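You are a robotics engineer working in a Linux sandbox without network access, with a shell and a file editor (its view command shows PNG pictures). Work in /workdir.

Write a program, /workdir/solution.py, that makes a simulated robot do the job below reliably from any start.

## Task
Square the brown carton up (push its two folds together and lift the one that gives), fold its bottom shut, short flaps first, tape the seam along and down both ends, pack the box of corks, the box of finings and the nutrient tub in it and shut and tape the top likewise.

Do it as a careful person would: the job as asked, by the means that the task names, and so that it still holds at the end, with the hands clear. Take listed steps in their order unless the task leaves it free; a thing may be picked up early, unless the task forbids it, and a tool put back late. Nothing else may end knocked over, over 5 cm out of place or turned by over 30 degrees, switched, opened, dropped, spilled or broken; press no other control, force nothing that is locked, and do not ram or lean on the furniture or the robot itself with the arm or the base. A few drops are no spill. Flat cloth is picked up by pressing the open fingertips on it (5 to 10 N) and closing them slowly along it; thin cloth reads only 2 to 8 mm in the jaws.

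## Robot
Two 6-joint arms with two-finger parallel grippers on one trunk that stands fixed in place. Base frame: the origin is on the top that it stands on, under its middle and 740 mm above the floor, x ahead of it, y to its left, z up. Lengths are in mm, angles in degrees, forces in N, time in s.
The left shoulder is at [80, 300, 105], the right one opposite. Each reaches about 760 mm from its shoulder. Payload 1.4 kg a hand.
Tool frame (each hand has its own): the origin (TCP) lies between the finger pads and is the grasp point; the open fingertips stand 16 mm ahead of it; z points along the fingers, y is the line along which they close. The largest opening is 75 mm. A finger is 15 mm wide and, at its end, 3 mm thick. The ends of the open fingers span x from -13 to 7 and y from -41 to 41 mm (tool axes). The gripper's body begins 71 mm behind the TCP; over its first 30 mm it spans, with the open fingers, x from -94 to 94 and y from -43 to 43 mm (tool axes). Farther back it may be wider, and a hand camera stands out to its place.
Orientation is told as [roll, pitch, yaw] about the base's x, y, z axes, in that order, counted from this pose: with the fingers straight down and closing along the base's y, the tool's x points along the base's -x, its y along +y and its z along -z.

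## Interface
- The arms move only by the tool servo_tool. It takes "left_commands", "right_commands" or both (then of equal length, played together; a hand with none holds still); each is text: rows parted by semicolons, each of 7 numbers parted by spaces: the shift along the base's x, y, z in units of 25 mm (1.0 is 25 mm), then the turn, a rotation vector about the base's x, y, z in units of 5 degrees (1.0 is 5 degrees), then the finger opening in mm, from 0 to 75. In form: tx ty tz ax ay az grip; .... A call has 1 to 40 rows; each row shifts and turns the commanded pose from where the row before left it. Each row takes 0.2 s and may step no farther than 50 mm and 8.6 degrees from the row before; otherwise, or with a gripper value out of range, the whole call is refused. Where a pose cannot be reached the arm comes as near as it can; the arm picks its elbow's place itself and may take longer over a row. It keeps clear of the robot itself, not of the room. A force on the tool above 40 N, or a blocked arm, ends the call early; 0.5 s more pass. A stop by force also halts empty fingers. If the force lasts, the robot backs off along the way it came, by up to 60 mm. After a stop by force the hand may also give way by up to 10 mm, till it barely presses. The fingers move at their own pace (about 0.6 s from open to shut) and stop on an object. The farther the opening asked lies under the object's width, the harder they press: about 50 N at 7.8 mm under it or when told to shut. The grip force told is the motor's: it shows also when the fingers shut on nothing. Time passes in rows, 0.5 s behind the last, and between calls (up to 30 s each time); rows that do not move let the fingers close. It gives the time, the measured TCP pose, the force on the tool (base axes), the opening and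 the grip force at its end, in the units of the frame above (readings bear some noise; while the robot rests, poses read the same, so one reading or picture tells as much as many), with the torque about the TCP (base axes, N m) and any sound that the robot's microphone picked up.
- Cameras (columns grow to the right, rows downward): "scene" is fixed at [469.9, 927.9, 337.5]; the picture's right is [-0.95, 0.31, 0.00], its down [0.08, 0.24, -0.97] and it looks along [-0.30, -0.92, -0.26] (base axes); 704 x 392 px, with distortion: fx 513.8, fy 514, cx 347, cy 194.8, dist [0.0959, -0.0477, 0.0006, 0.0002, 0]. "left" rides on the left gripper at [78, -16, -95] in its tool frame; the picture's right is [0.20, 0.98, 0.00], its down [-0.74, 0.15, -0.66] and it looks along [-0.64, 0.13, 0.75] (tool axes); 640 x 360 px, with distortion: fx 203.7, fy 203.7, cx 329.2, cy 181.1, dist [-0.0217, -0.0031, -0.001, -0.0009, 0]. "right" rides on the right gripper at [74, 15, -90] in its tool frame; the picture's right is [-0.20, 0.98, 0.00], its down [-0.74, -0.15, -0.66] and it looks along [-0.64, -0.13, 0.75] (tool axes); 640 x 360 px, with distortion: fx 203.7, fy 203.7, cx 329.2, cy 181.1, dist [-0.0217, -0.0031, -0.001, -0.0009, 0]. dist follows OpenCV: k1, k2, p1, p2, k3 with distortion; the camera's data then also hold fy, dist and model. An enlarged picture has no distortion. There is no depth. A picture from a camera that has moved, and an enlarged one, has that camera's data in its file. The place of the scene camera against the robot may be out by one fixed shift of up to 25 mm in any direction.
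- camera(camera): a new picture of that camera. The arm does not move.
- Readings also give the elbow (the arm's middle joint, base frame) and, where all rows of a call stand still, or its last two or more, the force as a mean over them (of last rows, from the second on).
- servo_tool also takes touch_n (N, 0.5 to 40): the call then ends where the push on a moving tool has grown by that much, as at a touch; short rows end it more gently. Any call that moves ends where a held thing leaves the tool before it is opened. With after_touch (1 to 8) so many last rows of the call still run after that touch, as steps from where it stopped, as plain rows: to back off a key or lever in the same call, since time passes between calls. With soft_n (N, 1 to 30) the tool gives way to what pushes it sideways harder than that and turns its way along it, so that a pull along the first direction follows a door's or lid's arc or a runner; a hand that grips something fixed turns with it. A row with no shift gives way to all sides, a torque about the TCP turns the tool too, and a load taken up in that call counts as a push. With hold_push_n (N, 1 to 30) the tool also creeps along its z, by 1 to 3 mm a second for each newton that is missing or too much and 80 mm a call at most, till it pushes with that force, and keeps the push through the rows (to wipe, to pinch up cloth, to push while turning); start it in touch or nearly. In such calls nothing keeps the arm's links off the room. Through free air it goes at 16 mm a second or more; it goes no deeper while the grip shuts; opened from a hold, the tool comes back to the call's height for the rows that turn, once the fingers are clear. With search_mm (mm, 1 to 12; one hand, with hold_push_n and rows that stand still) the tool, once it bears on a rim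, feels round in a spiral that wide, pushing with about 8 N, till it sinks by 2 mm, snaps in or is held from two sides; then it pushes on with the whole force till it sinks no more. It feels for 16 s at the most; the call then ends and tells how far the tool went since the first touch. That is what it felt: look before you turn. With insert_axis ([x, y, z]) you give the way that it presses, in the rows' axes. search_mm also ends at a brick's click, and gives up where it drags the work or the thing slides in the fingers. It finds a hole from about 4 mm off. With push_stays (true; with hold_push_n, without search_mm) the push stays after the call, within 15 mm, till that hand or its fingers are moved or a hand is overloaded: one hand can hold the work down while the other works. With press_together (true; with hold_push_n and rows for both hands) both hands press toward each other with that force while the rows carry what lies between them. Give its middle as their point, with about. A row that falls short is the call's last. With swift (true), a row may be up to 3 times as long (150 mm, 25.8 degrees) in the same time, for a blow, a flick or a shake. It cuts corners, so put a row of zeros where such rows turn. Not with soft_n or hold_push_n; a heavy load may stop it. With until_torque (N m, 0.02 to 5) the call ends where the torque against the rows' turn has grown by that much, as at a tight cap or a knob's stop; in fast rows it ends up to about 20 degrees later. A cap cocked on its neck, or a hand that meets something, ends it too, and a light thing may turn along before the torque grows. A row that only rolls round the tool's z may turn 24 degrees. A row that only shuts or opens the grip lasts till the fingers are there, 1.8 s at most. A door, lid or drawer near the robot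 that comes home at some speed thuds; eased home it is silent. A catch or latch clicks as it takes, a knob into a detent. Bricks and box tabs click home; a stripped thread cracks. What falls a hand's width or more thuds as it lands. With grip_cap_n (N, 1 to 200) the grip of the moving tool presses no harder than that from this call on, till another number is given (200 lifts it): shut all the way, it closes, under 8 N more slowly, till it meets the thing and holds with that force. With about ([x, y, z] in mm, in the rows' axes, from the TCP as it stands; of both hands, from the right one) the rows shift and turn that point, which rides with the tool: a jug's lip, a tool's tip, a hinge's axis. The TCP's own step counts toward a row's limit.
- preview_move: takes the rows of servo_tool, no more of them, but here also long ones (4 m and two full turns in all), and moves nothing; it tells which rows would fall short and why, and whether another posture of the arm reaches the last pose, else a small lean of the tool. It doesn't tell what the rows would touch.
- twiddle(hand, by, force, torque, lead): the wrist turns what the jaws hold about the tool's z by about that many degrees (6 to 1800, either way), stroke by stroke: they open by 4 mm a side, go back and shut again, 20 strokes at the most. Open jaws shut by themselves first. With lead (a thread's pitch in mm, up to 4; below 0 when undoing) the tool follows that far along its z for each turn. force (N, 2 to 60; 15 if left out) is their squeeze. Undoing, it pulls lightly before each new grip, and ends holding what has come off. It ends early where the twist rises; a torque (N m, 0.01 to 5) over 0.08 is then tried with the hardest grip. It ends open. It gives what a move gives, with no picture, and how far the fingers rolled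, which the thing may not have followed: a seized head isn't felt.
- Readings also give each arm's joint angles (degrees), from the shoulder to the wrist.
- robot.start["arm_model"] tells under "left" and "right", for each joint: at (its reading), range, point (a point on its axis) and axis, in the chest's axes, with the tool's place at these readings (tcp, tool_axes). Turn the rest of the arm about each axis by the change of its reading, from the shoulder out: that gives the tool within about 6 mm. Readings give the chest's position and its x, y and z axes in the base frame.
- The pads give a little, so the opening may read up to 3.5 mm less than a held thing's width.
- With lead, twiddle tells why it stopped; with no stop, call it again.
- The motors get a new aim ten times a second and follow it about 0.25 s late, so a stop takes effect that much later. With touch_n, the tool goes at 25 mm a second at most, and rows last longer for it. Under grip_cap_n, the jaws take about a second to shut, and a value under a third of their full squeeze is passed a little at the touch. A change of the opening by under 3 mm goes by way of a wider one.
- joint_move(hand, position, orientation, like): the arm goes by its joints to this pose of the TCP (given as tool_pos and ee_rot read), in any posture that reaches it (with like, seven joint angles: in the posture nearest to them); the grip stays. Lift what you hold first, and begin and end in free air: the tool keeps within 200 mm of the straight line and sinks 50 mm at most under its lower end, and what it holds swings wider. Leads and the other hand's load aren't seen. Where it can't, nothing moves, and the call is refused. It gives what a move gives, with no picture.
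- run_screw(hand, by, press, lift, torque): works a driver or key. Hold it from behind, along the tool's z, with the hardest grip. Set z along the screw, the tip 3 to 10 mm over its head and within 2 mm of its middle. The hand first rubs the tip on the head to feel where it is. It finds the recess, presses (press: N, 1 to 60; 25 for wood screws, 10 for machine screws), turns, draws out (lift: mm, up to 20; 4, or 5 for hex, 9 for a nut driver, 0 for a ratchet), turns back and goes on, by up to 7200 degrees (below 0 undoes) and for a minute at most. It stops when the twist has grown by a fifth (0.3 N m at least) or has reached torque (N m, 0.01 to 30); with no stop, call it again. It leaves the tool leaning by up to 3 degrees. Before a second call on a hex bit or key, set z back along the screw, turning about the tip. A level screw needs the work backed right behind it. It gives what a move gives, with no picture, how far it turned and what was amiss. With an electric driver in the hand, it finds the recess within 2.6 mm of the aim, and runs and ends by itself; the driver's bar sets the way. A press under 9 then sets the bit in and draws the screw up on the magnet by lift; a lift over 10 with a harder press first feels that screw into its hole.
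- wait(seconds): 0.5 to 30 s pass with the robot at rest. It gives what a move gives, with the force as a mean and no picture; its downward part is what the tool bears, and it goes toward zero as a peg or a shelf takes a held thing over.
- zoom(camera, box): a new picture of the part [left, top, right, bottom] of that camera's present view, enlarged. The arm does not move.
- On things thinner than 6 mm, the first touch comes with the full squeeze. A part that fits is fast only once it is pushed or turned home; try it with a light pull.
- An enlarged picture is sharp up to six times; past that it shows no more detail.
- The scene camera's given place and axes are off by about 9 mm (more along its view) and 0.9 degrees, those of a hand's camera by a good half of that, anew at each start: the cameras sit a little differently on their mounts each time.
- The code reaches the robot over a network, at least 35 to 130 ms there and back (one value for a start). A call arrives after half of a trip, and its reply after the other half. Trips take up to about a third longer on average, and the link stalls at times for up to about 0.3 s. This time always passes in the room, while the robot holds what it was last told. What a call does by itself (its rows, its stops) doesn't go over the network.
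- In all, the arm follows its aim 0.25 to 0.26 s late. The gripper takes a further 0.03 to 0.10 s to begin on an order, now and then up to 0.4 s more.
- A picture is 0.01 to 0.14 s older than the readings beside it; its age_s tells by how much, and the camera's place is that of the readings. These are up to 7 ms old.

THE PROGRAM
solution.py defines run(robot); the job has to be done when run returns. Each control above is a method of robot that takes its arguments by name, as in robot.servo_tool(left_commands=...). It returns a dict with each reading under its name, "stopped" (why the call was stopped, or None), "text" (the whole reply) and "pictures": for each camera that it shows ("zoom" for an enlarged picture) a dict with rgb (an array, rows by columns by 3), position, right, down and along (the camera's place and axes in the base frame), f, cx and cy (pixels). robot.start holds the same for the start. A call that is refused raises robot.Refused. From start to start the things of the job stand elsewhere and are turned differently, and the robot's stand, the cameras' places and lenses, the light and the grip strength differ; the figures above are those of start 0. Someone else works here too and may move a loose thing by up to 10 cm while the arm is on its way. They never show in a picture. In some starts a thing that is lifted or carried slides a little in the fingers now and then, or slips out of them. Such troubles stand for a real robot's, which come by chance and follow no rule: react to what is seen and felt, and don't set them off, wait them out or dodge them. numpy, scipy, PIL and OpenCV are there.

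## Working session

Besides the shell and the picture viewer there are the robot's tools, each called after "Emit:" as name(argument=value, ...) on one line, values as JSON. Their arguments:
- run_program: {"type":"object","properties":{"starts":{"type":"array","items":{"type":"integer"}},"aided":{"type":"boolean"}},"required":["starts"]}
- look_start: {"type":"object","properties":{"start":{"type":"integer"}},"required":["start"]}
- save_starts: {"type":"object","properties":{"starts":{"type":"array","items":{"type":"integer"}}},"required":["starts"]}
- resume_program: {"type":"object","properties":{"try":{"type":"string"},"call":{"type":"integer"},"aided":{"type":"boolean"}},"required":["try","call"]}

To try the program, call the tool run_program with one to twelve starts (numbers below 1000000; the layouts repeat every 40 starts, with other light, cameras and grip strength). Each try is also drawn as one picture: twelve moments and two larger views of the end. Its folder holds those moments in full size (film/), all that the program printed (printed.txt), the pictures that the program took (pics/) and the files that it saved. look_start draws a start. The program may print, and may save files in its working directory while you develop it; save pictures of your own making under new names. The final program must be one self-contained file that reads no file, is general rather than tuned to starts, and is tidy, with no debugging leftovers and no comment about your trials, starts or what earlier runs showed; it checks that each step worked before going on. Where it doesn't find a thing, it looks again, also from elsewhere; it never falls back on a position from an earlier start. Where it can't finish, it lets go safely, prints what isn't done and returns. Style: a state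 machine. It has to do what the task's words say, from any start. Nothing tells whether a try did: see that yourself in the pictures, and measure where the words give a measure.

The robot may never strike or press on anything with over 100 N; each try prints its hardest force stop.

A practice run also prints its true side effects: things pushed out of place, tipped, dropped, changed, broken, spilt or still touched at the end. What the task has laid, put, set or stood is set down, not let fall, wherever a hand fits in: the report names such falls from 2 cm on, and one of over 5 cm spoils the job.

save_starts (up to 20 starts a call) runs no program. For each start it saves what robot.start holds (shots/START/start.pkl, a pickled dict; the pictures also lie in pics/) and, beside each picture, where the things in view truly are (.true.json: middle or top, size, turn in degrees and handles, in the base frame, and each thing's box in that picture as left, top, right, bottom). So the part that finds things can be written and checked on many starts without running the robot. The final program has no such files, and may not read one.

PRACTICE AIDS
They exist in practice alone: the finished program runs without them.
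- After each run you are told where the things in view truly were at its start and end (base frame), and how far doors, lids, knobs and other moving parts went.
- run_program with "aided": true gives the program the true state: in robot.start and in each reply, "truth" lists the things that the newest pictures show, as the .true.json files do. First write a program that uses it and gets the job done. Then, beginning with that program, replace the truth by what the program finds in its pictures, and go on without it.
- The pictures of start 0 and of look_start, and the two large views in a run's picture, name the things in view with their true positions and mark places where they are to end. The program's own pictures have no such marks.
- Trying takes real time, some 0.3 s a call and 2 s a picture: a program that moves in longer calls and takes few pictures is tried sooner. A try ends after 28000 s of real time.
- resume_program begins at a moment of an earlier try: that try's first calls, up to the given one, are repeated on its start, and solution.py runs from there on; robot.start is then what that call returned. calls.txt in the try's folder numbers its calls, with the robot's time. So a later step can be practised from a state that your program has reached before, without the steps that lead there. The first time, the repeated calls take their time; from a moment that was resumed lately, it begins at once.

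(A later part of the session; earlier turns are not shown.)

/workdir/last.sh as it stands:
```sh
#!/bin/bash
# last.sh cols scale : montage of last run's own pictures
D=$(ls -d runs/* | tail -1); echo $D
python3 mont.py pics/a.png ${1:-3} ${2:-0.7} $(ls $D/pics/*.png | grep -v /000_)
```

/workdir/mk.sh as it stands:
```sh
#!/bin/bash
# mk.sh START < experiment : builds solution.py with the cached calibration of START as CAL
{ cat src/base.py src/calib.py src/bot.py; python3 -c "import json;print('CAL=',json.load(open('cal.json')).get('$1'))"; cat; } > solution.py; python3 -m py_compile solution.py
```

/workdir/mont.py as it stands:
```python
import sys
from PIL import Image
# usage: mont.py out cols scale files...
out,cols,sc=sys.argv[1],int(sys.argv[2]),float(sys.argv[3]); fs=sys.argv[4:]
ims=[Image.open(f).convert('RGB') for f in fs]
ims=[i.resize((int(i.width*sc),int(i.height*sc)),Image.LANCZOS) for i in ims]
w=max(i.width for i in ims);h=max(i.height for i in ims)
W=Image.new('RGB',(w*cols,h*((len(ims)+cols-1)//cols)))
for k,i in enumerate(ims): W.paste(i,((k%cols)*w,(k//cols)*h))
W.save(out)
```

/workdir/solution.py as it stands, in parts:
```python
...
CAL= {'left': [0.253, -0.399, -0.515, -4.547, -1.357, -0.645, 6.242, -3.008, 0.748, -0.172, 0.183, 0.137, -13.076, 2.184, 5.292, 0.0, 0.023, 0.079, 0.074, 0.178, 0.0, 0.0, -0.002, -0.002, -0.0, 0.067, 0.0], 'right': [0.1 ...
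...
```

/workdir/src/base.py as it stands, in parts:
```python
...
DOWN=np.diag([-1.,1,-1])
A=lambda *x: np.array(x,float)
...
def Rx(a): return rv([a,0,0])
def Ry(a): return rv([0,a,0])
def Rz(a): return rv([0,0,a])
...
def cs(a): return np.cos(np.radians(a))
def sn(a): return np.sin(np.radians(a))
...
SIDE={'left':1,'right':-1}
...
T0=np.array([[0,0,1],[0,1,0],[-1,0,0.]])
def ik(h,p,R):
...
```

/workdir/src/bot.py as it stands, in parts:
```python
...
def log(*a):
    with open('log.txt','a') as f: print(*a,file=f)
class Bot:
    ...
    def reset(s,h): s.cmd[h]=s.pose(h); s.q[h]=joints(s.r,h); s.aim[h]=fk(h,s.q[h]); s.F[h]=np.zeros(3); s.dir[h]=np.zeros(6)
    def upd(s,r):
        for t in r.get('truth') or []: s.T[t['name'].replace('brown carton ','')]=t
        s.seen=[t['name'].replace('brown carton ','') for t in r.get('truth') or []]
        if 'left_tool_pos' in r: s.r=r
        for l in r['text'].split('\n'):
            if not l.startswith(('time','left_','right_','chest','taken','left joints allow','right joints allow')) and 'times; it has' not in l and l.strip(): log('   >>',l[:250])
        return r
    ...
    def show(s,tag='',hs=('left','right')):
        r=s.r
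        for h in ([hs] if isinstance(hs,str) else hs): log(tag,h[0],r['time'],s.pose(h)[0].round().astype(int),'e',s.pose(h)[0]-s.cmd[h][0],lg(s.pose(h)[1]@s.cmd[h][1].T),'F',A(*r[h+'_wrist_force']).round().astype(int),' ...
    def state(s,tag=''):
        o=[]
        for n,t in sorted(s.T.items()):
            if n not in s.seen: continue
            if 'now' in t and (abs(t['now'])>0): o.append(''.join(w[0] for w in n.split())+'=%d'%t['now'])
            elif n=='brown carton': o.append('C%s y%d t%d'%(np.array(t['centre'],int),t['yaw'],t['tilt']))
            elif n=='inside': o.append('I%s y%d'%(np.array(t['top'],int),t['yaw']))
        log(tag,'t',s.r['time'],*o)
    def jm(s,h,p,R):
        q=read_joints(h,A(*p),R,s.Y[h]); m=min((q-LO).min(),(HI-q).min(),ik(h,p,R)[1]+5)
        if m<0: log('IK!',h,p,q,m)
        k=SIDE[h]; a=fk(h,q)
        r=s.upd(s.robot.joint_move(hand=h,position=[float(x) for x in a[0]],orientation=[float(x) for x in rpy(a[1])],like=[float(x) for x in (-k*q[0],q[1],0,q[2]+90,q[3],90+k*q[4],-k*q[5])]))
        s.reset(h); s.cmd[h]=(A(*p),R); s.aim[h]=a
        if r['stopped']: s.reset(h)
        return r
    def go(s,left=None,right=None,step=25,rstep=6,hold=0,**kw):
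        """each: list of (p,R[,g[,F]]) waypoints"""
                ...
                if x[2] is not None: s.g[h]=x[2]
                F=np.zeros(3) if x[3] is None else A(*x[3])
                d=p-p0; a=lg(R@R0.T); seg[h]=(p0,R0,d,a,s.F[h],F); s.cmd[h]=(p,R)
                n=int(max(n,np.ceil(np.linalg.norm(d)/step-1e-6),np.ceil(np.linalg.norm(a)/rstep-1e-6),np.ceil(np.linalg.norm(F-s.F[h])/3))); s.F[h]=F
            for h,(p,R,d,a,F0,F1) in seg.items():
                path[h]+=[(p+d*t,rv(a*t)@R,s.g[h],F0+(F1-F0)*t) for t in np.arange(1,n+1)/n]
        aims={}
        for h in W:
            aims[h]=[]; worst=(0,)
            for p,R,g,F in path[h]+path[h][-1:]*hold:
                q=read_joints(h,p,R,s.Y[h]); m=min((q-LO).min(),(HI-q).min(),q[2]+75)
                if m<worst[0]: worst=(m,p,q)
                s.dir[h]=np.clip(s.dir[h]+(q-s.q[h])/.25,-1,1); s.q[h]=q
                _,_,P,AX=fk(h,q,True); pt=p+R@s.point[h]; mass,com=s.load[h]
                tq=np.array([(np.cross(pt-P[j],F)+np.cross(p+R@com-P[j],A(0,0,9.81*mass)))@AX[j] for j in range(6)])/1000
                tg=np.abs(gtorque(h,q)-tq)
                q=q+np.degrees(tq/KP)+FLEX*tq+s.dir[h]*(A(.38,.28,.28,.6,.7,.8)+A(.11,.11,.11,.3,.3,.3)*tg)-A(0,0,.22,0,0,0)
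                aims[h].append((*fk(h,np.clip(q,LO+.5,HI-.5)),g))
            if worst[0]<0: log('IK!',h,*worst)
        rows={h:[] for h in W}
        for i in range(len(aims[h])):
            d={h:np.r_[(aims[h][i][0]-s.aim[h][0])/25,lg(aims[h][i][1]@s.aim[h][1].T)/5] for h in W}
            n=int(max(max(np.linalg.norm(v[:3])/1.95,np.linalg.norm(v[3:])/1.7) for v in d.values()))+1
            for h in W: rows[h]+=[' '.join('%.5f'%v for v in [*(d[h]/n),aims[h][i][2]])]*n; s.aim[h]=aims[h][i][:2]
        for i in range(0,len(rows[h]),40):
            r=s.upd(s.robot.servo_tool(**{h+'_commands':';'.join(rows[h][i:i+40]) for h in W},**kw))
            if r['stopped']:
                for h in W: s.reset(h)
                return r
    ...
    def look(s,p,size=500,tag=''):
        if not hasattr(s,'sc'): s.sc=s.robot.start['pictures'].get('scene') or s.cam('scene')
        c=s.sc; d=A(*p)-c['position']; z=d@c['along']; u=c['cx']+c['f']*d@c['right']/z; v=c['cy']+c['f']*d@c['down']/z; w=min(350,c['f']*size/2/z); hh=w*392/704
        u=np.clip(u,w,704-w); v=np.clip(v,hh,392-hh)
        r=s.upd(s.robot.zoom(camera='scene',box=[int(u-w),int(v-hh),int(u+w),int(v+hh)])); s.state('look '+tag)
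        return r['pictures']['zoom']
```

View /workdir/pics/a.png

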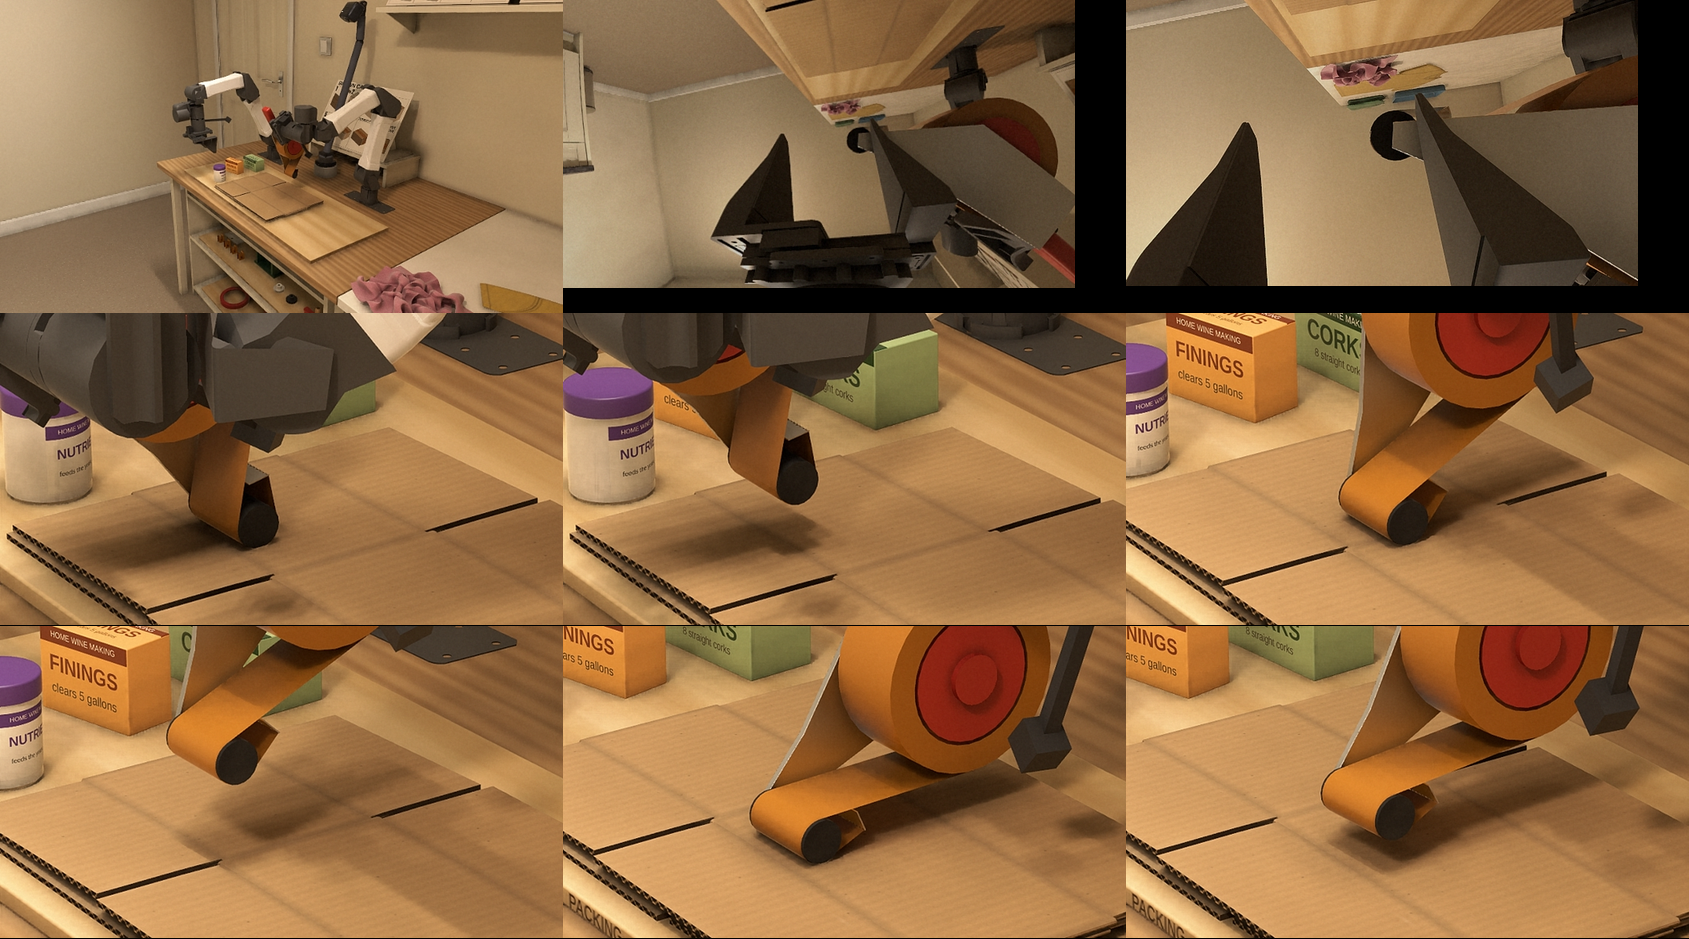

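```bash
cd /workdir
cat > lib.py <<'E'
exec(open('/workdir/src/base.py').read()); exec(open('/workdir/src/calib.py').read())
def tool(head,pitch,roll=0): return Rz(head)@Ry(pitch)@Rx(roll)@T0
def m(h,p,R,tag=''):
    q,mg=ik(h,A(*p),R); print(tag,h[0],A(*p).round(),q.round(),round(mg))
E
cat > t.py <<'E'
from lib import *
for yaw,O in ((130,A(360,-60,12)),(140,A(370,-50,12))):
    Q=Rz(yaw-90); W=lambda *v:O+Q@A(*v); print('yaw',yaw,[W(x,y,0)[:2].round() for x in(-128,128) for y in (-110,260)])
    for hd,pt,ro in ((yaw,45,0),(yaw,25,0),(yaw,45,90),(yaw,25,90),(100,25,90),(100,25,0)):
        R=tool(hd,pt,ro); m('right',W(0,-112,2)-15*R[:,2],R,'block %s'%((hd,pt,ro),))
    for a,pt in ((0,60),(30,55),(60,45),(90,40),(135,50)):
        R=tool(yaw-180,pt); m('left',W(0,112+145*cs(a),145*sn(a)+4)-15*R[:,2],R,'arc')
    for sk in (35,45,55):
        R=tool(yaw+90+sk,0,90); print(R[:,0]); p=W(105,-20,156); m('left',p,R,'grasp%d'%sk)
        for psi,C in ((0,A(320,0,140)),(0,A(320,50,140)),(-15,A(320,0,140))):
            Q2=Rz(psi+90)@Ry(-90); m('left',C+Q2@A(105,-20,77),Q2@Q.T@R,'   end%d'%psi)
E
python3 t.py
```

```text
yaw 130 [array([ 333., -227.]), array([95., 57.]), array([529., -62.]), array([291., 221.])]
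block (130, 45, 0) r [ 439. -154.   25.] [  10.   51.  -30.   95.   38. -129.] -11
block (130, 25, 0) r [ 441. -156.   20.] [   5.   73.  -58.  126.   48. -149.] -38
block (130, 45, 90) r [ 439. -154.   25.] [ 10.  79. -76. 114.  38. -39.] -26
block (130, 25, 90) r [ 441. -156.   20.] [  6.  87. -76. 130.  49. -58.] -42
block (100, 25, 90) r [ 434. -159.   20.] [  0.  55. -19.  74.  63. -23.] 14
block (100, 25, 0) r [ 434. -159.   20.] [   2.   40.   -2.   69.   64. -109.] 9
arc l [190. 143.  29.] [-51. -32.  62.  30.   0.  -0.] 23
arc l [202. 129. 101.] [-51. -35.  48.  42.   0.  -0.] 37
arc l [235.  89. 152.] [-50. -31.  40.  36.   0.  -0.] 45
arc l [281.  35. 171.] [-50. -18.  31.  27.   0.  -0.] 54
arc l [348. -45. 130.] [-50.  13.   6.  32.   0.  -0.] 56
[ 1.  -0.3 -0. ]
grasp35 l [453.  -8. 168.] [-19.  30.  25. -55. -86.  90.] 2
   end0 l [340. -77. 245.] [-68.  30. -39.  84.  32. 116.] 2
   end0 l [340. -27. 245.] [-66.  17. -19.  76.  31. 119.] -1
   end-15 l [319. -80. 245.] [-69.  17. -19.  69.  28. 132.] -14
[ 1.  -0.1 -0. ]
grasp45 l [453.  -8. 168.] [-21.  26.  32. -58. -74.  90.] 14
   end0 l [340. -77. 245.] [-71.  25. -24.  71.  42. 116.] 2
   end0 l [340. -27. 245.] [-68.  13.  -7.  64.  41. 120.] -2
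   end-15 l [319. -80. 245.] [-71.  12.  -6.  55.  36. 133.] -15
[ 1.   0.1 -0. ]
grasp55 l [453.  -8. 168.] [-24.  22.  38. -60. -61.  90.] 27
   end0 l [340. -77. 245.] [-73.  21. -12.  58.  51. 119.] -1
   end0 l [340. -27. 245.] [-70.   9.   3.  52.  50. 122.] -4
   end-15 l [319. -80. 245.] [-73.   8.   7.  38.  44. 137.] -19
yaw 140 [array([ 372., -219.]), array([89., 19.]), array([537., -23.]), array([253., 215.])]
block (140, 45, 0) r [ 464. -129.   25.] [  14.   75.  -76.  122.   35. -136.] -34
block (140, 25, 0) r [ 466. -131.   20.] [   9.   83.  -76.  138.   44. -154.] -50
block (140, 45, 90) r [ 464. -129.   25.] [ 14.  80. -76. 117.  35. -46.] -29
block (140, 25, 90) r [ 466. -131.   20.] [ 11.  87. -76. 133.  45. -63.] -45
block (100, 25, 90) r [ 458. -135.   20.] [  3.  59. -28.  73.  64. -16.] 15
block (100, 25, 0) r [ 458. -135.   20.] [   5.   44.   -8.   66.   64. -102.] 16
arc l [167. 120.  29.] [-64. -29.  60.  31.  12. -21.] 25
arc l [181. 108. 101.] [-64. -32.  47.  43.  13. -20.] 38
arc l [221.  75. 152.] [-61. -29.  38.  38.  15. -15.] 47
arc l [275.  29. 171.] [-56. -17.  30.  28.  12. -10.] 55
arc l [355. -38. 130.] [-51.  13.   6.  32.   7.  -8.] 56
[ 1.  -0.1 -0. ]
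grasp35 l [453.  18. 168.] [-17.  24.  35. -59. -78.  90.] 10
   end0 l [340. -77. 245.] [-68.  30. -39.  84.  32. 116.] 2
   end0 l [340. -27. 245.] [-66.  17. -19.  76.  31. 119.] -1
   end-15 l [319. -80. 245.] [-69.  17. -19.  69.  28. 132.] -14
[ 1.   0.1 -0. ]
grasp45 l [453.  18. 168.] [-20.  20.  41. -61. -65.  90.] 23
   end0 l [340. -77. 245.] [-71.  25. -24.  71.  42. 116.] 2
   end0 l [340. -27. 245.] [-68.  13.  -7.  64.  41. 120.] -2
   end-15 l [319. -80. 245.] [-71.  12.  -6.  55.  36. 133.] -15
[ 1.   0.3 -0. ]
grasp55 l [453.  18. 168.] [-23.  17.  46. -63. -52.  90.] 25
   end0 l [340. -77. 245.] [-73.  21. -12.  58.  51. 119.] -1
   end0 l [340. -27. 245.] [-70.   9.   3.  52.  50. 122.] -4
   end-15 l [319. -80. 245.] [-73.   8.   7.  38.  44. 137.] -19
```

```bash
cd /workdir && cat > t.py <<'E'
from lib import *
for yaw,O in ((120,A(350,-50,12)),(130,A(350,-50,12))):
    Q=Rz(yaw-90); W=lambda *v:O+Q@A(*v); print('yaw',yaw,[W(x,y,0)[:2].round() for x in(-128,128) for y in (-110,260)])
    for hd,pt,ro in ((110,30,0),(100,30,0),(100,30,90),(90,30,0),(90,30,45)):
        R=tool(hd,pt,ro); m('right',W(0,-112,2)-15*R[:,2],R,'block %s'%((hd,pt,ro),))
    for sk in (45,55,65):
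        R=tool(yaw+90+sk,0,-90); p=W(105,-20,156); m('left',p,R,'grasp%d'%sk)
        for psi,C in ((0,A(320,0,140)),(10,A(320,50,140)),(10,A(320,50,180))):
            Q2=Rz(psi+90)@Ry(-90); m('left',C+Q2@A(105,-20,77),Q2@Q.T@R,'   end%d'%psi)
E
python3 t.py
```

```text
yaw 120 [array([ 294., -209.]), array([109., 111.]), array([516., -81.]), array([331., 239.])]
block (110, 30, 0) r [ 410. -159.   22.] [   4.   41.   -5.   80.   56. -120.] -2
block (100, 30, 0) r [ 408. -160.   22.] [   3.   32.    9.   61.   59. -104.] 14
block (100, 30, 90) r [ 408. -160.   22.] [  1.  46.  -6.  65.  59. -18.] 23
block (90, 30, 0) r [ 406. -160.   22.] [  3.  23.  22.  40.  60. -84.] 28
block (90, 30, 45) r [ 406. -160.   22.] [  2.  31.  13.  43.  60. -41.] 28
grasp45 l [451. -15. 168.] [-19.  46.  -3. -42. -86. -90.] 2
   end0 l [340. -77. 245.] [-63.  44. -71.  93.  39. -54.] -5
   end10 l [353. -22. 245.] [-58.  31. -49.  87.  41. -61.] 1
   end10 l [353. -22. 285.] [-58.  41. -76. 105.  41. -61.] -17
grasp55 l [451. -15. 168.] [-19.  40.   7. -47. -76. -90.] 12
   end0 l [340. -77. 245.] [-66.  28. -39.  70.  48. -52.] 14
   end10 l [353. -22. 245.] [-62.  23. -32.  75.  51. -60.] 13
   end10 l [353. -22. 285.] [-62.  31. -55.  90.  51. -60.] -2
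grasp65 l [451. -15. 168.] [-19.  35.  17. -51. -66. -90.] 22
   end0 l [340. -77. 245.] [-69.  21. -22.  52.  58. -47.] 29
   end10 l [353. -22. 245.] [-65.  18. -19.  61.  61. -57.] 27
   end10 l [353. -22. 285.] [-65.  22. -34.  73.  61. -57.] 15
yaw 130 [array([ 323., -217.]), array([85., 67.]), array([519., -52.]), array([281., 231.])]
block (110, 30, 0) r [ 426. -148.   22.] [   5.   44.  -10.   80.   57. -118.] 0
block (100, 30, 0) r [ 424. -149.   22.] [   5.   35.    4.   60.   60. -101.] 17
block (100, 30, 90) r [ 424. -149.   22.] [  2.  49. -11.  66.  59. -15.] 22
block (90, 30, 0) r [ 422. -149.   22.] [  5.  26.  18.  38.  60. -81.] 28
block (90, 30, 45) r [ 422. -149.   22.] [  3.  33.   9.  42.  60. -38.] 28
grasp45 l [443.   2. 168.] [-17.  38.  11. -49. -78. -90.] 10
   end0 l [340. -77. 245.] [-63.  44. -71.  93.  39. -54.] -5
   end10 l [353. -22. 245.] [-58.  31. -49.  87.  41. -61.] 1
   end10 l [353. -22. 285.] [-58.  41. -76. 105.  41. -61.] -17
grasp55 l [443.   2. 168.] [-17.  33.  20. -53. -68. -90.] 20
   end0 l [340. -77. 245.] [-66.  28. -39.  70.  48. -52.] 14
   end10 l [353. -22. 245.] [-62.  23. -32.  75.  51. -60.] 13
   end10 l [353. -22. 285.] [-62.  31. -55.  90.  51. -60.] -2
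grasp65 l [443.   2. 168.] [-18.  28.  29. -56. -57. -90.] 28
   end0 l [340. -77. 245.] [-69.  21. -22.  52.  58. -47.] 29
   end10 l [353. -22. 245.] [-65.  18. -19.  61.  61. -57.] 27
   end10 l [353. -22. 285.] [-65.  22. -34.  73.  61. -57.] 15
```

```bash
cd /workdir && cat >> src/base.py <<'E'
def tool(head,pitch,roll=0): return Rz(head)@Ry(pitch)@Rx(roll)@T0
def tip(p,R,F=None,g=None): return (A(*p)-15*R[:,2],R,g,F)
def wrap(a,n=360): return (a+n/2)%n-n/2
E
./mk.sh 11 <<'E'
def run(robot):
    b=Bot(robot,CAL); C=A(348,-25,12); y0=89; C1=A(350,-50,12); y1=125
    at=lambda t,v: C+(C1-C)*t+Rz(y0+(y1-y0)*t-90)@A(*v)
    L=lambda t,z,F=None: tip(at(t,(30,220,z)),tool(-25,85),F,0); Rr=lambda t,z,F=None: tip(at(t,(0,-70,z)),tool(25,85),F,0)
    b.go(left=L(0,60),right=Rr(0,60),step=40); b.go(left=L(0,11),right=Rr(0,8),step=15); F=A(0,0,-6)
    b.go(left=L(0,11,F),right=Rr(0,8,F)); b.show('pressed')
    b.go(left=[L(t,11,F) for t in (.25,.5,.75,1)],right=[Rr(t,8,F) for t in (.25,.5,.75,1)],step=12); b.show('dragged')
    b.go(left=L(1,80),right=Rr(1,80)); b.look(C1,600)
    t=b.T['brown carton']; C=A(*t['centre'][:2],12); yaw=t['yaw']; Q=Rz(yaw-90); W=lambda *v: C+Q@A(*v)
    RR=tool(100,30); RL=lambda pt: tool(yaw-180,pt)
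    b.go(left=tip(W(0,285,80),RL(58),None,60),right=tip(W(0,-130,80),RR),rstep=8)
    b.go(left=tip(W(0,280,3),RL(58)),right=tip(W(0,-120,7),RR),step=15,hold=1); b.show('down'); b.look(C1,600)
    for f,z in ((4,4),(8,4),(12,6),(16,10),(20,15),(20,25)):
        b.go(right=tip(W(0,-114,7),RR,Q@A(0,f,-2)),left=tip(W(0,268,z),RL(58),Q@A(0,-f,0)),step=5); b.show('lift'); log(b.T['left wall']['now'])
    b.look(W(0,60,60),600)
    for a,pt in ((20,58),(40,52),(60,45),(90,40),(115,45),(135,50)):
        b.go(left=tip(W(0,117+150*cs(a),150*sn(a)-5),RL(pt),Q@A(0,-8*cs(a/2),0)),right=tip(W(0,-114,7),RR,Q@A(0,8*cs(a/2),-2)),step=10); b.show('arc%d'%a); b.state()
    b.look(W(0,0,60),600)
    b.go(left=[tip(W(0,125+150*cs(a),150*sn(a)-5),RL(45)) for a in (115,90,70)],right=tip(W(0,-150,15),RR),step=15); b.look(W(0,60,60),600)
E
```

```text
(no output)
```

Emit:
resume_program(try="014_start11", call=18, aided=true)

```text
start 11: the program ran to its end; ended at 80 s after 26 calls; force stops 0; side effects: none; picture: runs/017_start11/film.png
truly, at the start (base frame, mm): brown carton middle [348.0, -25.0, 14.0], turned 89.0 degrees; box of corks middle [232.0, -215.0, 37.0], turned -86.0 degrees; brown carton inside top [392.0, -26.0, 91.0], turned 89.0 degrees; box of finings middle [322.0, -229.0, 40.0], turned 103.0 degrees; nutrient tub middle [421.0, -181.0, 44.0], turned -148.0 degrees; red tape gun middle [329.0, 363.0, 41.0], turned -176.0 degrees; brown carton right bottom flap middle [435.0, 159.0, 16.0], turned to -0.0 degrees (shut 90.0, open 0.0); brown carton right wall middle [350.0, 160.0, 16.0], turned to 2.0 degrees (shut 90.0, open 0.0); brown carton back wall middle [350.0, 125.0, 23.0], turned to 178.0 degrees (shut 90.0, open 0.0);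 brown carton back bottom flap middle [438.0, 124.0, 23.0], turned to 0.0 degrees (shut 90.0, open 0.0); brown carton back top flap middle [261.0, 126.0, 23.0], turned to 0.0 degrees (shut 90.0, open 0.0); brown carton left bottom flap middle [432.0, -61.0, 20.0], turned to 0.0 degrees (shut 90.0, open 0.0); brown carton left wall middle [347.0, -60.0, 20.0], turned to 2.0 degrees (shut 90.0, open 0.0); packing board middle [329.0, 50.0, 6.0], turned 89.0 degrees; brown carton left top flap middle [262.0, -59.0, 20.0], turned to 0.0 degrees (shut 90.0, open 0.0); brown carton front bottom flap middle [436.0, -26.0, 14.0], turned to 0.0 degrees (shut 90.0, open 0.0)
truly, at the end (base frame, mm): brown carton middle [365.0, -36.0, 14.0], turned 124.0 degrees; box of corks middle [220.0, -474.0, 25.0], turned -86.0 degrees; brown carton inside top [402.0, -12.0, 91.0], turned 124.0 degrees; box of finings middle [310.0, -480.0, 28.0], turned 103.0 degrees; nutrient tub middle [396.0, -481.0, 32.0], turned -148.0 degrees; brown carton left wall middle [384.0, -66.0, 20.0], turned to 2.0 degrees (shut 90.0, open 0.0); brown carton left top flap middle [314.0, -113.0, 20.0], turned to 0.0 degrees (shut 90.0, open 0.0); brown carton left bottom flap middle [455.0, -18.0, 20.0], turned to 0.0 degrees (shut 90.0, open 0.0); brown carton front top flap middle [291.0, -86.0, 14.0], turned to 0.0 degrees (shut 90.0, open 0.0); brown carton front bottom flap middle [439.0, 13.0, 14.0], turned to 0.0 degrees (shut 90.0, open 0.0); brown carton back wall middle [281.0, 88.0, 23.0], turned to 178.0 degrees (shut 90.0, open 0.0); brown carton right wall middle [262.0, 117.0, 16.0], turned to 2.0 degrees (shut 90.0, open 0.0); brown carton back top flap middle [207.0, 39.0, 23.0], turned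 to 0.0 degrees (shut 90.0, open 0.0); brown carton back bottom flap middle [355.0, 137.0, 23.0], turned to 0.0 degrees (shut 90.0, open 0.0); brown carton right top flap middle [191.0, 70.0, 16.0], turned to 0.0 degrees (shut 90.0, open 0.0); brown carton right bottom flap middle [332.0, 165.0, 16.0], turned to 0.0 degrees (shut 90.0, open 0.0)
truly, parts that move: brown carton right bottom flap turns from 90 (shut) to 0 (open) degrees: -0 at the start, -0 to -0 on the way, 0 at the end; brown carton right wall turns from 90 (shut) to 0 (open) degrees: 2 at the start, 2 to 2 on the way, 2 at the end; brown carton back wall turns from 90 (shut) to 0 (open) degrees: 178 at the start, 178 to 178 on the way, 178 at the end; brown carton back bottom flap turns from 90 (shut) to 0 (open) degrees: 0 at the start, 0 to 0 on the way, 0 at the end; brown carton back top flap turns from 90 (shut) to 0 (open) degrees: 0 at the start, 0 to 0 on the way, 0 at the end; brown carton left bottom flap turns from 90 (shut) to 0 (open) degrees: 0 at the start, 0 to 0 on the way, 0 at the end; brown carton left wall turns from 90 (shut) to 0 (open) degrees: 2 at the start, 2 to 2 on the way, 2 at the end; brown carton left top flap turns from 90 (shut) to 0 (open) degrees: 0 at the start, 0 to 0 on the way, 0 at the end
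```

```bash
cd /workdir && D=$(./last.sh 3 0.8); cut -c1-260 $D/log.txt
```

```text
pressed l 49.6 [378 196  37] e [-2.4  1.1 -1.1] [ 0.5  0.8 -0.4] F [ 0  0 10] w 0.0
pressed r 49.6 [340 -95  41] e [-5.9  0.7  5.9] [-0.6  1.2  0.7] F [0 0 7] w 0.0
dragged l 53.0 [266 157  40] e [19.3  9.1  1.7] [ 2.3 -4.6 -0.1] F [5 2 8] w 0.0
dragged r 53.0 [ 393 -107   38] e [3.8 1.2 3.3] [-0.1 -0.4  0.3] F [-2 -1  4] w 0.0
look  t 54.3 bw=178 C[365 -36  14] y124 t0 I[402 -12  91] y124 lw=2 rw=2
   >> left hand out of reach, approached as far as the arm can: row 12 (row 12: the arm would meet the robot's body; short by 11.0 mm and 3.0 degrees)
   >> left hand out of reach, approached as far as the arm can: row 1 (row 1: the arm would meet the robot's body; short by 12.0 mm and 1.0 degrees)
down l 58.6 [208 199 105] e [ 4.2 -3.5 77.1] [2.  1.9 3.2] F [-1 -2  2] w 60.0
down r 58.6 [ 437 -154   92] e [ 2.8 -5.7 65.1] [-0.5  0.6  0.2] F [ 0 -1  2] w 0.0
look  t 58.6 bw=178 C[365 -36  14] y124 t0 I[402 -12  91] y124 lw=2 rw=2
lift l 59.9 [239 175 121] e [ 27.8 -18.   92.5] [-2.  -3.4  2.1] F [-1  0 -2] w 60.0
lift r 59.9 [ 423 -141   90] e [-7.7  2.3 63.1] [-0.1  3.7  0.8] F [ 5 -1  0] w 0.0
2.0
lift l 60.9 [255 159 138] e [ 44.5 -33.5 109.5] [-6.1 -7.9  1.4] F [-1  1 -2] w 60.0
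lift r 60.9 [ 413 -130   96] e [-18.   13.1  69.9] [2.  6.3 1.3] F [4 0 0] w 0.0
2.0
lift l 62.0 [263 150 153] e [ 52.5 -42.8 122.7] [ -8.9 -10.4   0.5] F [ 0  1 -1] w 60.0
lift r 62.0 [ 399 -118  101] e [-31.6  25.7  74.8] [3.9 9.7 2.1] F [ 4 -1  0] w 0.0
2.0
lift l 63.0 [276 137 178] e [ 65.2 -56.2 143.2] [-13.  -14.8  -0.7] F [ 0  0 -2] w 60.0
lift r 63.0 [ 389 -106  108] e [-42.2  37.3  81.5] [ 6.1 12.6  2.4] F [4 0 1] w 0.0
2.0
lift l 64.0 [286 125 206] e [ 75.7 -67.8 165.8] [-16.6 -19.3  -2.3] F [-1  1 -2] w 60.0
lift r 64.0 [377 -96 114] e [-54.2  46.9  87.3] [ 7.9 16.3  2.6] F [ 3 -1  0] w 0.0
2.0
lift l 65.0 [289 123 219] e [ 78.7 -70.1 169. ] [-17.6 -20.8  -2.6] F [-2  1 -3] w 60.0
lift r 65.0 [376 -95 115] e [-54.7  47.9  88.1] [ 8.1 16.5  2.5] F [ 3 -1  0] w 0.0
2.0
look  t 65.0 bw=178 C[365 -36  14] y124 t0 I[402 -12  91] y124 lw=2 rw=2
arc20 l 66.8 [256 150 179] e [ 39.6 -34.9 107.5] [-7.  -7.2  0.3] F [-2  1 -2] w 60.0
arc20 r 66.8 [ 402 -122   97] e [-28.7  21.1  70.2] [4.  9.5 1.1] F [ 2  0 -1] w 0.0
 t 66.8 bw=178 C[365 -36  14] y124 t0 I[402 -12  91] y124 lw=2 rw=2
arc40 l 68.6 [261 133 226] e [ 30.6 -31.  110.7] [-6.5 -6.1  0.1] F [-2  0 -2] w 60.0
arc40 r 68.6 [ 404 -124   95] e [-27.4  18.9  68.6] [3.5 9.  1.1] F [ 0  0 -1] w 0.0
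 t 68.6 bw=178 C[365 -36  14] y124 t0 I[402 -12  91] y124 lw=2 rw=2
arc60 l 70.5 [278 103 256] e [ 26.1 -28.7 108.6] [-5.7 -4.6  0.2] F [ 0  2 -2] w 60.0
arc60 r 70.5 [ 407 -126   96] e [-24.5  16.8  69.8] [3.3 8.1 1. ] F [ 0  1 -1] w 0.0
 t 70.5 bw=178 C[365 -36  14] y124 t0 I[402 -12  91] y124 lw=2 rw=2
arc90 l 72.7 [315  48 271] e [ 21.9 -22.1 104. ] [-4.2 -2.8  1.1] F [-2  1 -2] w 60.0
arc90 r 72.7 [ 409 -130   96] e [-21.9  13.4  69.2] [2.5 7.4 0.9] F [ 0  0 -1] w 0.0
 t 72.7 bw=178 C[365 -36  14] y124 t0 I[402 -12  91] y124 lw=2 rw=2
arc115 l 74.7 [348  -4 249] e [ 18.9 -20.9  95.4] [-3.4 -1.8  1.6] F [-3  3 -3] w 60.0
arc115 r 74.7 [ 413 -134   93] e [-18.    9.6  67. ] [1.8 6.3 0.9] F [-1  1 -2] w 0.0
 t 74.7 bw=178 C[365 -36  14] y124 t0 I[402 -12  91] y124 lw=2 rw=2
arc135 l 76.5 [369 -38 213] e [ 15.9 -19.   88.8] [-2.4 -0.9  2. ] F [-4  4 -3] w 60.0
arc135 r 76.5 [ 419 -137   91] e [-12.2   5.8  64.4] [1.1 4.6 0.8] F [ 0  0 -1] w 0.0
 t 76.5 bw=178 C[365 -36  14] y124 t0 I[402 -12  91] y124 lw=2 rw=2
look  t 76.5 bw=178 C[365 -36  14] y124 t0 I[402 -12  91] y124 lw=2 rw=2
look  t 79.9 bw=178 C[365 -36  14] y124 t0 I[402 -12  91] y124 lw=2 rw=2
```

View /workdir/pics/a.png

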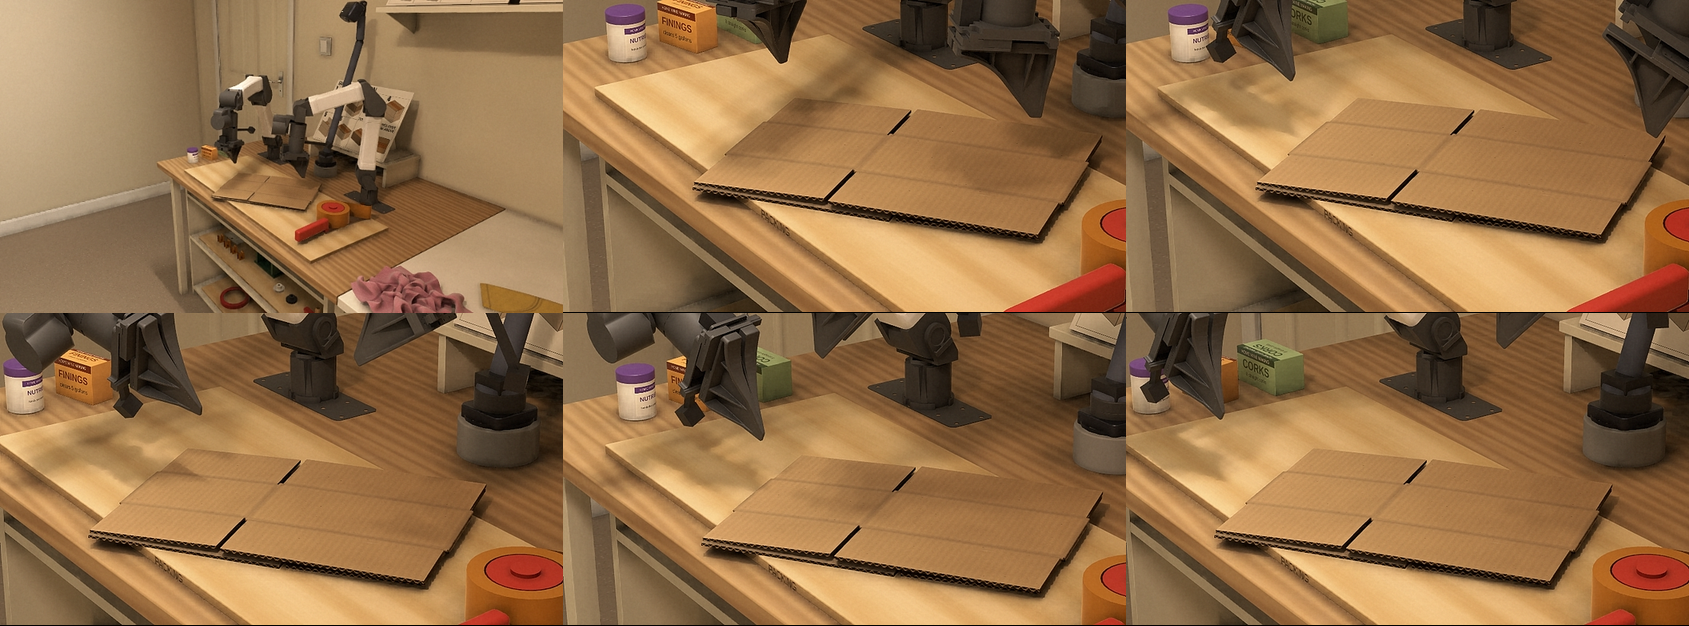

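```bash
cd /workdir && python3 - <<'E'
s=open('src/bot.py').read()
s=s.replace("""            if r['stopped']:
                for h in W: s.reset(h)""","""            if r['stopped'] or 'out of reach' in r['text']:
                for h in W: s.reset(h)""")
s=s.replace("aims[h]=[]; worst=(0,)","aims[h]=[]; worst=(0,); low=(16,)")
s=s.replace("                if m<worst[0]: worst=(m,p,q)\n","                if m<worst[0]: worst=(m,p,q)\n                X=hull(h,g)[4:]@R.T+p\n                if X[:,2].min()<low[0]: low=(X[:,2].min(),hull(h,g)[4+X[:,2].argmin()],p)\n")
s=s.replace("            if worst[0]<0: log('IK!',h,*worst)\n","            if worst[0]<0: log('IK!',h,*worst)\n            if len(low)>1: log('LOW!',h,*low)\n")
s=s.replace("'taken',","'taken','stops so far',")
open('src/bot.py','w').write(s)
open('src/base.py','a').write('''def hull(h,g):
    g=g/2; k=-16*SIDE[h]
    P=[(7,g+3,15),(-7,g+3,15),(7,g+10,-10),(-32,g+6,-10),(7,g+24,-36),(-55,g+24,-34),(-90,g+24,-40),(7,42+.75*g,-55),(-92,42+.75*g,-55),(-92,43,-80),(5,43,-80),(-72,20,-130),(-16,20,-130),(-80,35,-190),(-8,35,-190)]
    return A(*[(x,s*y,z) for x,y,z in P for s in (1,-1)],(103,k+11,-105),(103,k-11,-105),(88,k+11,-90),(88,k-11,-90),(40,k/2,-108))
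''')
E
./mk.sh 11 <<'E'
def run(robot):
    b=Bot(robot,CAL); b.look((350,0,20),600)
    t=b.T['brown carton']; C=A(*t['centre'][:2],12); yaw=t['yaw']; Q=Rz(yaw-90); W=lambda *v: C+Q@A(*v)
    RR=tool(100,30,90); RL=lambda pt: tool(yaw-180,pt,90)
    b.go(left=tip(W(0,275,80),RL(90),None,0),right=tip(W(0,-130,80),RR),rstep=8)
    b.go(left=tip(W(0,275,4),RL(90)),right=tip(W(0,-122,3),RR),step=15,hold=1); b.show('down'); b.look(C,600)
    for f,z in ((4,4),(10,4),(10,10),(10,16),(10,24),(10,34)):
        b.go(right=tip(W(0,-114,3),RR,Q@A(0,f,-2)),left=tip(W(0,265,z),RL(90),Q@A(0,-f,0)),step=5); b.show('lift'); b.state()
    b.look(W(0,60,60),600)
    for a,pt in ((25,90),(45,75),(65,60),(90,45),(115,45),(135,50)):
        b.go(left=tip(W(0,114+145*cs(a)+7*sn(a),145*sn(a)+3-7*cs(a)),RL(pt),Q@A(0,-6*cs(a/2),0)),right=tip(W(0,-114,3),RR,Q@A(0,6*cs(a/2),-2)),step=10); b.show('arc%d'%a); b.state()
    b.look(W(0,0,60),600)
    b.go(left=[tip(W(0,125+150*cs(a),150*sn(a)-5),RL(45)) for a in (115,90,70)],right=tip(W(0,-150,15),RR),step=15); b.look(W(0,60,60),600)
E
head -9 runs/017_start11/calls.txt | tail -3; sed -n 19,28p runs/017_start11/calls.txt
```

```text
7 16.8 s servo_tool
8 18.6 s servo_tool
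9 22.0 s servo_tool
19 47.1 s servo_tool
20 48.5 s servo_tool
21 49.6 s servo_tool
22 53.0 s servo_tool
23 54.3 s servo_tool
24 54.4 s camera
25 54.5 s zoom
26 57.5 s servo_tool
27 58.6 s servo_tool
28 58.7 s zoom
```

Emit:
resume_program(try="017_start11", call=24, aided=true)

```text
start 11: the program ran to its end; ended at 81 s after 20 calls; force stops 0; side effects: none; picture: runs/018_start11/film.png
truly, at the start (base frame, mm): brown carton middle [348.0, -25.0, 14.0], turned 89.0 degrees; box of corks middle [232.0, -215.0, 37.0], turned -86.0 degrees; brown carton inside top [392.0, -26.0, 91.0], turned 89.0 degrees; box of finings middle [322.0, -229.0, 40.0], turned 103.0 degrees; nutrient tub middle [421.0, -181.0, 44.0], turned -148.0 degrees; red tape gun middle [329.0, 363.0, 41.0], turned -176.0 degrees; brown carton right bottom flap middle [435.0, 159.0, 16.0], turned to -0.0 degrees (shut 90.0, open 0.0); brown carton right wall middle [350.0, 160.0, 16.0], turned to 2.0 degrees (shut 90.0, open 0.0); brown carton back wall middle [350.0, 125.0, 23.0], turned to 178.0 degrees (shut 90.0, open 0.0); brown carton back bottom flap middle [438.0, 124.0, 23.0], turned to 0.0 degrees (shut 90.0, open 0.0); brown carton back top flap middle [261.0, 126.0, 23.0], turned to 0.0 degrees (shut 90.0, open 0.0); brown carton left bottom flap middle [432.0, -61.0, 20.0], turned to 0.0 degrees (shut 90.0, open 0.0); brown carton left wall middle [347.0, -60.0, 20.0], turned to 2.0 degrees (shut 90.0, open 0.0); packing board middle [329.0, 50.0, 6.0], turned 89.0 degrees; brown carton left top flap middle [262.0, -59.0, 20.0], turned to 0.0 degrees (shut 90.0, open 0.0); brown carton front bottom flap middle [436.0, -26.0, 14.0], turned to 0.0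 degrees (shut 90.0, open 0.0)
truly, at the end (base frame, mm): brown carton middle [373.0, -48.0, 14.0], turned 124.0 degrees; box of corks middle [220.0, -474.0, 25.0], turned -86.0 degrees; brown carton inside top [410.0, -23.0, 91.0], turned 124.0 degrees; box of finings middle [310.0, -480.0, 28.0], turned 103.0 degrees; nutrient tub middle [396.0, -481.0, 32.0], turned -148.0 degrees; brown carton left wall middle [392.0, -77.0, 20.0], turned to 2.0 degrees (shut 90.0, open 0.0); brown carton left top flap middle [322.0, -124.0, 20.0], turned to 0.0 degrees (shut 90.0, open 0.0); brown carton left bottom flap middle [463.0, -30.0, 20.0], turned to 0.0 degrees (shut 90.0, open 0.0); brown carton right wall middle [270.0, 106.0, 16.0], turned to 2.0 degrees (shut 90.0, open 0.0); brown carton back wall middle [290.0, 77.0, 23.0], turned to 178.0 degrees (shut 90.0, open 0.0); brown carton right top flap middle [200.0, 59.0, 16.0], turned to 0.0 degrees (shut 90.0, open 0.0); brown carton front top flap middle [299.0, -97.0, 14.0], turned to 0.1 degrees (shut 90.0, open 0.0); brown carton back top flap middle [216.0, 28.0, 23.0], turned to 0.0 degrees (shut 90.0, open 0.0); brown carton right bottom flap middle [341.0, 153.0, 16.0], turned to 0.0 degrees (shut 90.0, open 0.0); brown carton front bottom flap middle [447.0, 1.0, 14.0], turned to 0.1 degrees (shut 90.0, open 0.0); brown carton back bottom flap middle [364.0, 126.0, 23.0], turned to 0.0 degrees (shut 90.0, open 0.0)
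truly, parts that move: brown carton right bottom flap turns from 90 (shut) to 0 (open) degrees: -0 at the start, -0 to -0 on the way, 0 at the end; brown carton right wall turns from 90 (shut) to 0 (open) degrees: 2 at the start, 2 to 2 on the way, 2 at the end; brown carton back wall turns from 90 (shut) to 0 (open) degrees: 178 at the start, 178 to 178 on the way, 178 at the end; brown carton back bottom flap turns from 90 (shut) to 0 (open) degrees: 0 at the start, 0 to 0 on the way, 0 at the end; brown carton back top flap turns from 90 (shut) to 0 (open) degrees: 0 at the start, 0 to 0 on the way, 0 at the end; brown carton left bottom flap turns from 90 (shut) to 0 (open) degrees: 0 at the start, 0 to 0 on the way, 0 at the end; brown carton left wall turns from 90 (shut) to 0 (open) degrees: 2 at the start, 2 to 2 on the way, 2 at the end; brown carton left top flap turns from 90 (shut) to 0 (open) degrees: 0 at the start, 0 to 0 on the way, 0 at the end
```

```bash
cd /workdir && D=$(./last.sh 3 0.7); cut -c1-260 $D/log.txt
```

```text
look  t 54.4 bw=178 C[365 -36  14] y124 t0 I[402 -12  91] y124 lw=2 rw=2
LOW! right 13.626933041053572 [  7. -42. -55.] [ 435.5 -149.9   22.5]
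down l 60.6 [208 189  37] e [-3.2 -3.1  5.6] [ 0.4  0.9 -0.7] F [0 0 0] w 0.0
down r 60.6 [ 432 -150   28] e [-3.6  0.1  5.6] [ 0.3  0.4 -0.3] F [0 0 1] w 0.0
look  t 60.6 bw=178 C[365 -36  14] y124 t0 I[402 -12  91] y124 lw=2 rw=2
LOW! right 13.626933041053572 [  7. -42. -55.] [ 433.2 -146.6   22.5]
lift l 61.7 [230 159  44] e [ 13.5 -24.5  13.1] [-4.  -2.7 -0.3] F [ 0  2 -2] w 0.0
lift r 61.7 [ 419 -135   29] e [-11.9   7.9   6. ] [0.4 2.2 1. ] F [ 5 -1  0] w 0.0
 t 61.7 bw=178 C[373 -48  14] y124 t0 fbf=0 ftf=0 I[410 -23  91] y124 lw=2 rw=2
LOW! right 13.626933041053572 [  7. -42. -55.] [ 431.  -143.3   22.5]
lift l 62.7 [262 119  63] e [ 45.  -64.6  32.2] [-13.  -10.   -1.4] F [0 1 0] w 0.0
lift r 62.7 [ 406 -121   36] e [-25.1  22.7  13.4] [2.1 5.5 2.3] F [ 2 -2 -1] w 0.0
 t 62.7 bw=178 C[373 -48  14] y124 t0 fbf=0 ftf=0 I[410 -23  91] y124 lw=2 rw=2
LOW! right 13.626933041053572 [  7. -42. -55.] [ 431.  -143.3   22.5]
lift l 63.8 [261 120  70] e [ 44.1 -63.2  33.4] [-13.  -10.2  -1.6] F [ 0  1 -2] w 0.0
lift r 63.8 [ 406 -120   37] e [-25.5  23.   14.1] [2.2 5.7 2.2] F [ 2  0 -1] w 0.0
 t 63.8 bw=178 C[373 -48  14] y124 t0 fbf=0 ftf=0 I[410 -23  91] y124 lw=2 rw=2
LOW! right 13.626933041053572 [  7. -42. -55.] [ 431.  -143.3   22.5]
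lift l 64.8 [260 122  75] e [ 43.  -61.9  31.7] [-12.8 -10.1  -1.6] F [ 0  0 -2] w 0.0
lift r 64.8 [ 406 -120   37] e [-25.5  23.   14.2] [2.2 5.8 2.2] F [ 2 -1  0] w 0.0
 t 64.8 bw=178 C[373 -48  14] y124 t0 fbf=0 ftf=0 I[410 -23  91] y124 lw=2 rw=2
LOW! right 13.626933041053572 [  7. -42. -55.] [ 431.  -143.3   22.5]
lift l 65.8 [260 122  83] e [ 42.8 -61.8  31.7] [-12.9 -10.1  -1.7] F [-1  0 -1] w 0.0
lift r 65.8 [ 406 -120   37] e [-25.5  23.   14.2] [2.2 5.8 2.2] F [ 2 -1  0] w 0.0
 t 65.8 bw=178 C[373 -48  14] y124 t0 fbf=0 ftf=0 I[410 -23  91] y124 lw=2 rw=2
LOW! right 13.626933041053572 [  7. -42. -55.] [ 431.  -143.3   22.5]
lift l 66.8 [259 123  93] e [ 42.2 -60.3  31.6] [-12.9 -10.2  -1.7] F [ 0  0 -2] w 0.0
lift r 66.8 [ 406 -120   37] e [-25.5  23.   14.2] [2.2 5.8 2.2] F [ 3  0 -1] w 0.0
 t 66.8 bw=178 C[373 -48  14] y124 t0 fbf=0 ftf=0 I[410 -23  91] y124 lw=2 rw=2
look  t 66.8 bw=178 C[373 -48  14] y124 t0 fbf=0 ftf=0 I[410 -23  91] y124 lw=2 rw=2
LOW! right 13.626933041053572 [  7. -42. -55.] [ 431.  -143.3   22.5]
arc25 l 68.2 [251 132 103] e [ 24.9 -38.   18.1] [-7.7 -5.9 -0.8] F [-1  3 -1] w 0.0
arc25 r 68.2 [ 410 -125   33] e [-20.6  18.4  10.5] [2.1 4.6 1.3] F [ 2 -1 -2] w 0.0
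 t 68.2 bw=178 C[373 -48  14] y124 t0 fbf=0 ftf=0 I[410 -23  91] y124 lw=2 rw=2
LOW! right 13.626933041053572 [  7. -42. -55.] [ 431.  -143.3   22.5]
arc45 l 69.8 [258 118 153] e [ 18.8 -32.5  26.1] [-6.7 -5.2 -1.6] F [ 0  0 -2] w 0.0
arc45 r 69.8 [ 410 -125   33] e [-20.6  18.4  10.5] [2.1 4.6 1.3] F [1 0 0] w 0.0
 t 69.8 bw=178 C[373 -48  14] y124 t0 fbf=0 ftf=0 I[410 -23  91] y124 lw=2 rw=2
LOW! right 13.626933041053572 [  7. -42. -55.] [ 431.  -143.3   22.5]
arc65 l 71.6 [271  96 183] e [ 11.3 -24.6  26.5] [-5.4 -3.6 -1.3] F [ 1 -1  3] w 0.0
arc65 r 71.6 [ 414 -127   33] e [-17.   15.9  10.1] [2.  3.6 1. ] F [2 0 0] w 0.0
 t 71.6 bw=178 C[373 -48  14] y124 t0 fbf=0 ftf=0 I[410 -23  91] y124 lw=2 rw=2
LOW! right 13.626933041053572 [  7. -42. -55.] [ 431.  -143.3   22.5]
arc90 l 73.5 [292  55 194] e [  0.6 -18.1  23.8] [-3.6 -1.8 -1.6] F [1 0 2] w 0.0
arc90 r 73.5 [ 414 -129   32] e [-16.8  14.1   9.5] [1.7 3.6 0.9] F [ 1  0 -1] w 0.0
 t 73.5 bw=178 C[373 -48  14] y124 t0 fbf=0 ftf=0 I[410 -23  91] y124 lw=2 rw=2
LOW! right 13.626933041053572 [  7. -42. -55.] [ 431.  -143.3   22.5]
arc115 l 75.6 [329   8 180] e [  3.  -14.   19.9] [-2.9 -1.5 -0.7] F [-1  3 -2] w 0.0
arc115 r 75.6 [ 416 -131   31] e [-15.3  12.6   8.3] [1.6 3.  0.8] F [-1  0 -2] w 0.0
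 t 75.6 bw=178 C[373 -48  14] y124 t0 fbf=0 ftf=0 I[410 -23  91] y124 lw=2 rw=2
LOW! right 13.626933041053572 [  7. -42. -55.] [ 431.  -143.3   22.5]
arc135 l 77.5 [352 -26 149] e [  1.4 -11.7  14.6] [-2.1 -0.8 -0.3] F [-2  3 -3] w 0.0
arc135 r 77.5 [ 419 -134   28] e [-11.7   9.5   5.4] [1.1 2.  0.5] F [ 3 -2 -1] w 0.0
 t 77.5 bw=178 C[373 -48  14] y124 t0 fbf=0 ftf=0 I[410 -23  91] y124 lw=2 rw=2
look  t 77.5 bw=178 C[373 -48  14] y124 t0 fbf=0 ftf=0 I[410 -23  91] y124 lw=2 rw=2
look  t 80.9 bw=178 C[373 -48  14] y124 t0 fbf=0 ftf=0 I[410 -23  91] y124 lw=2 rw=2
```

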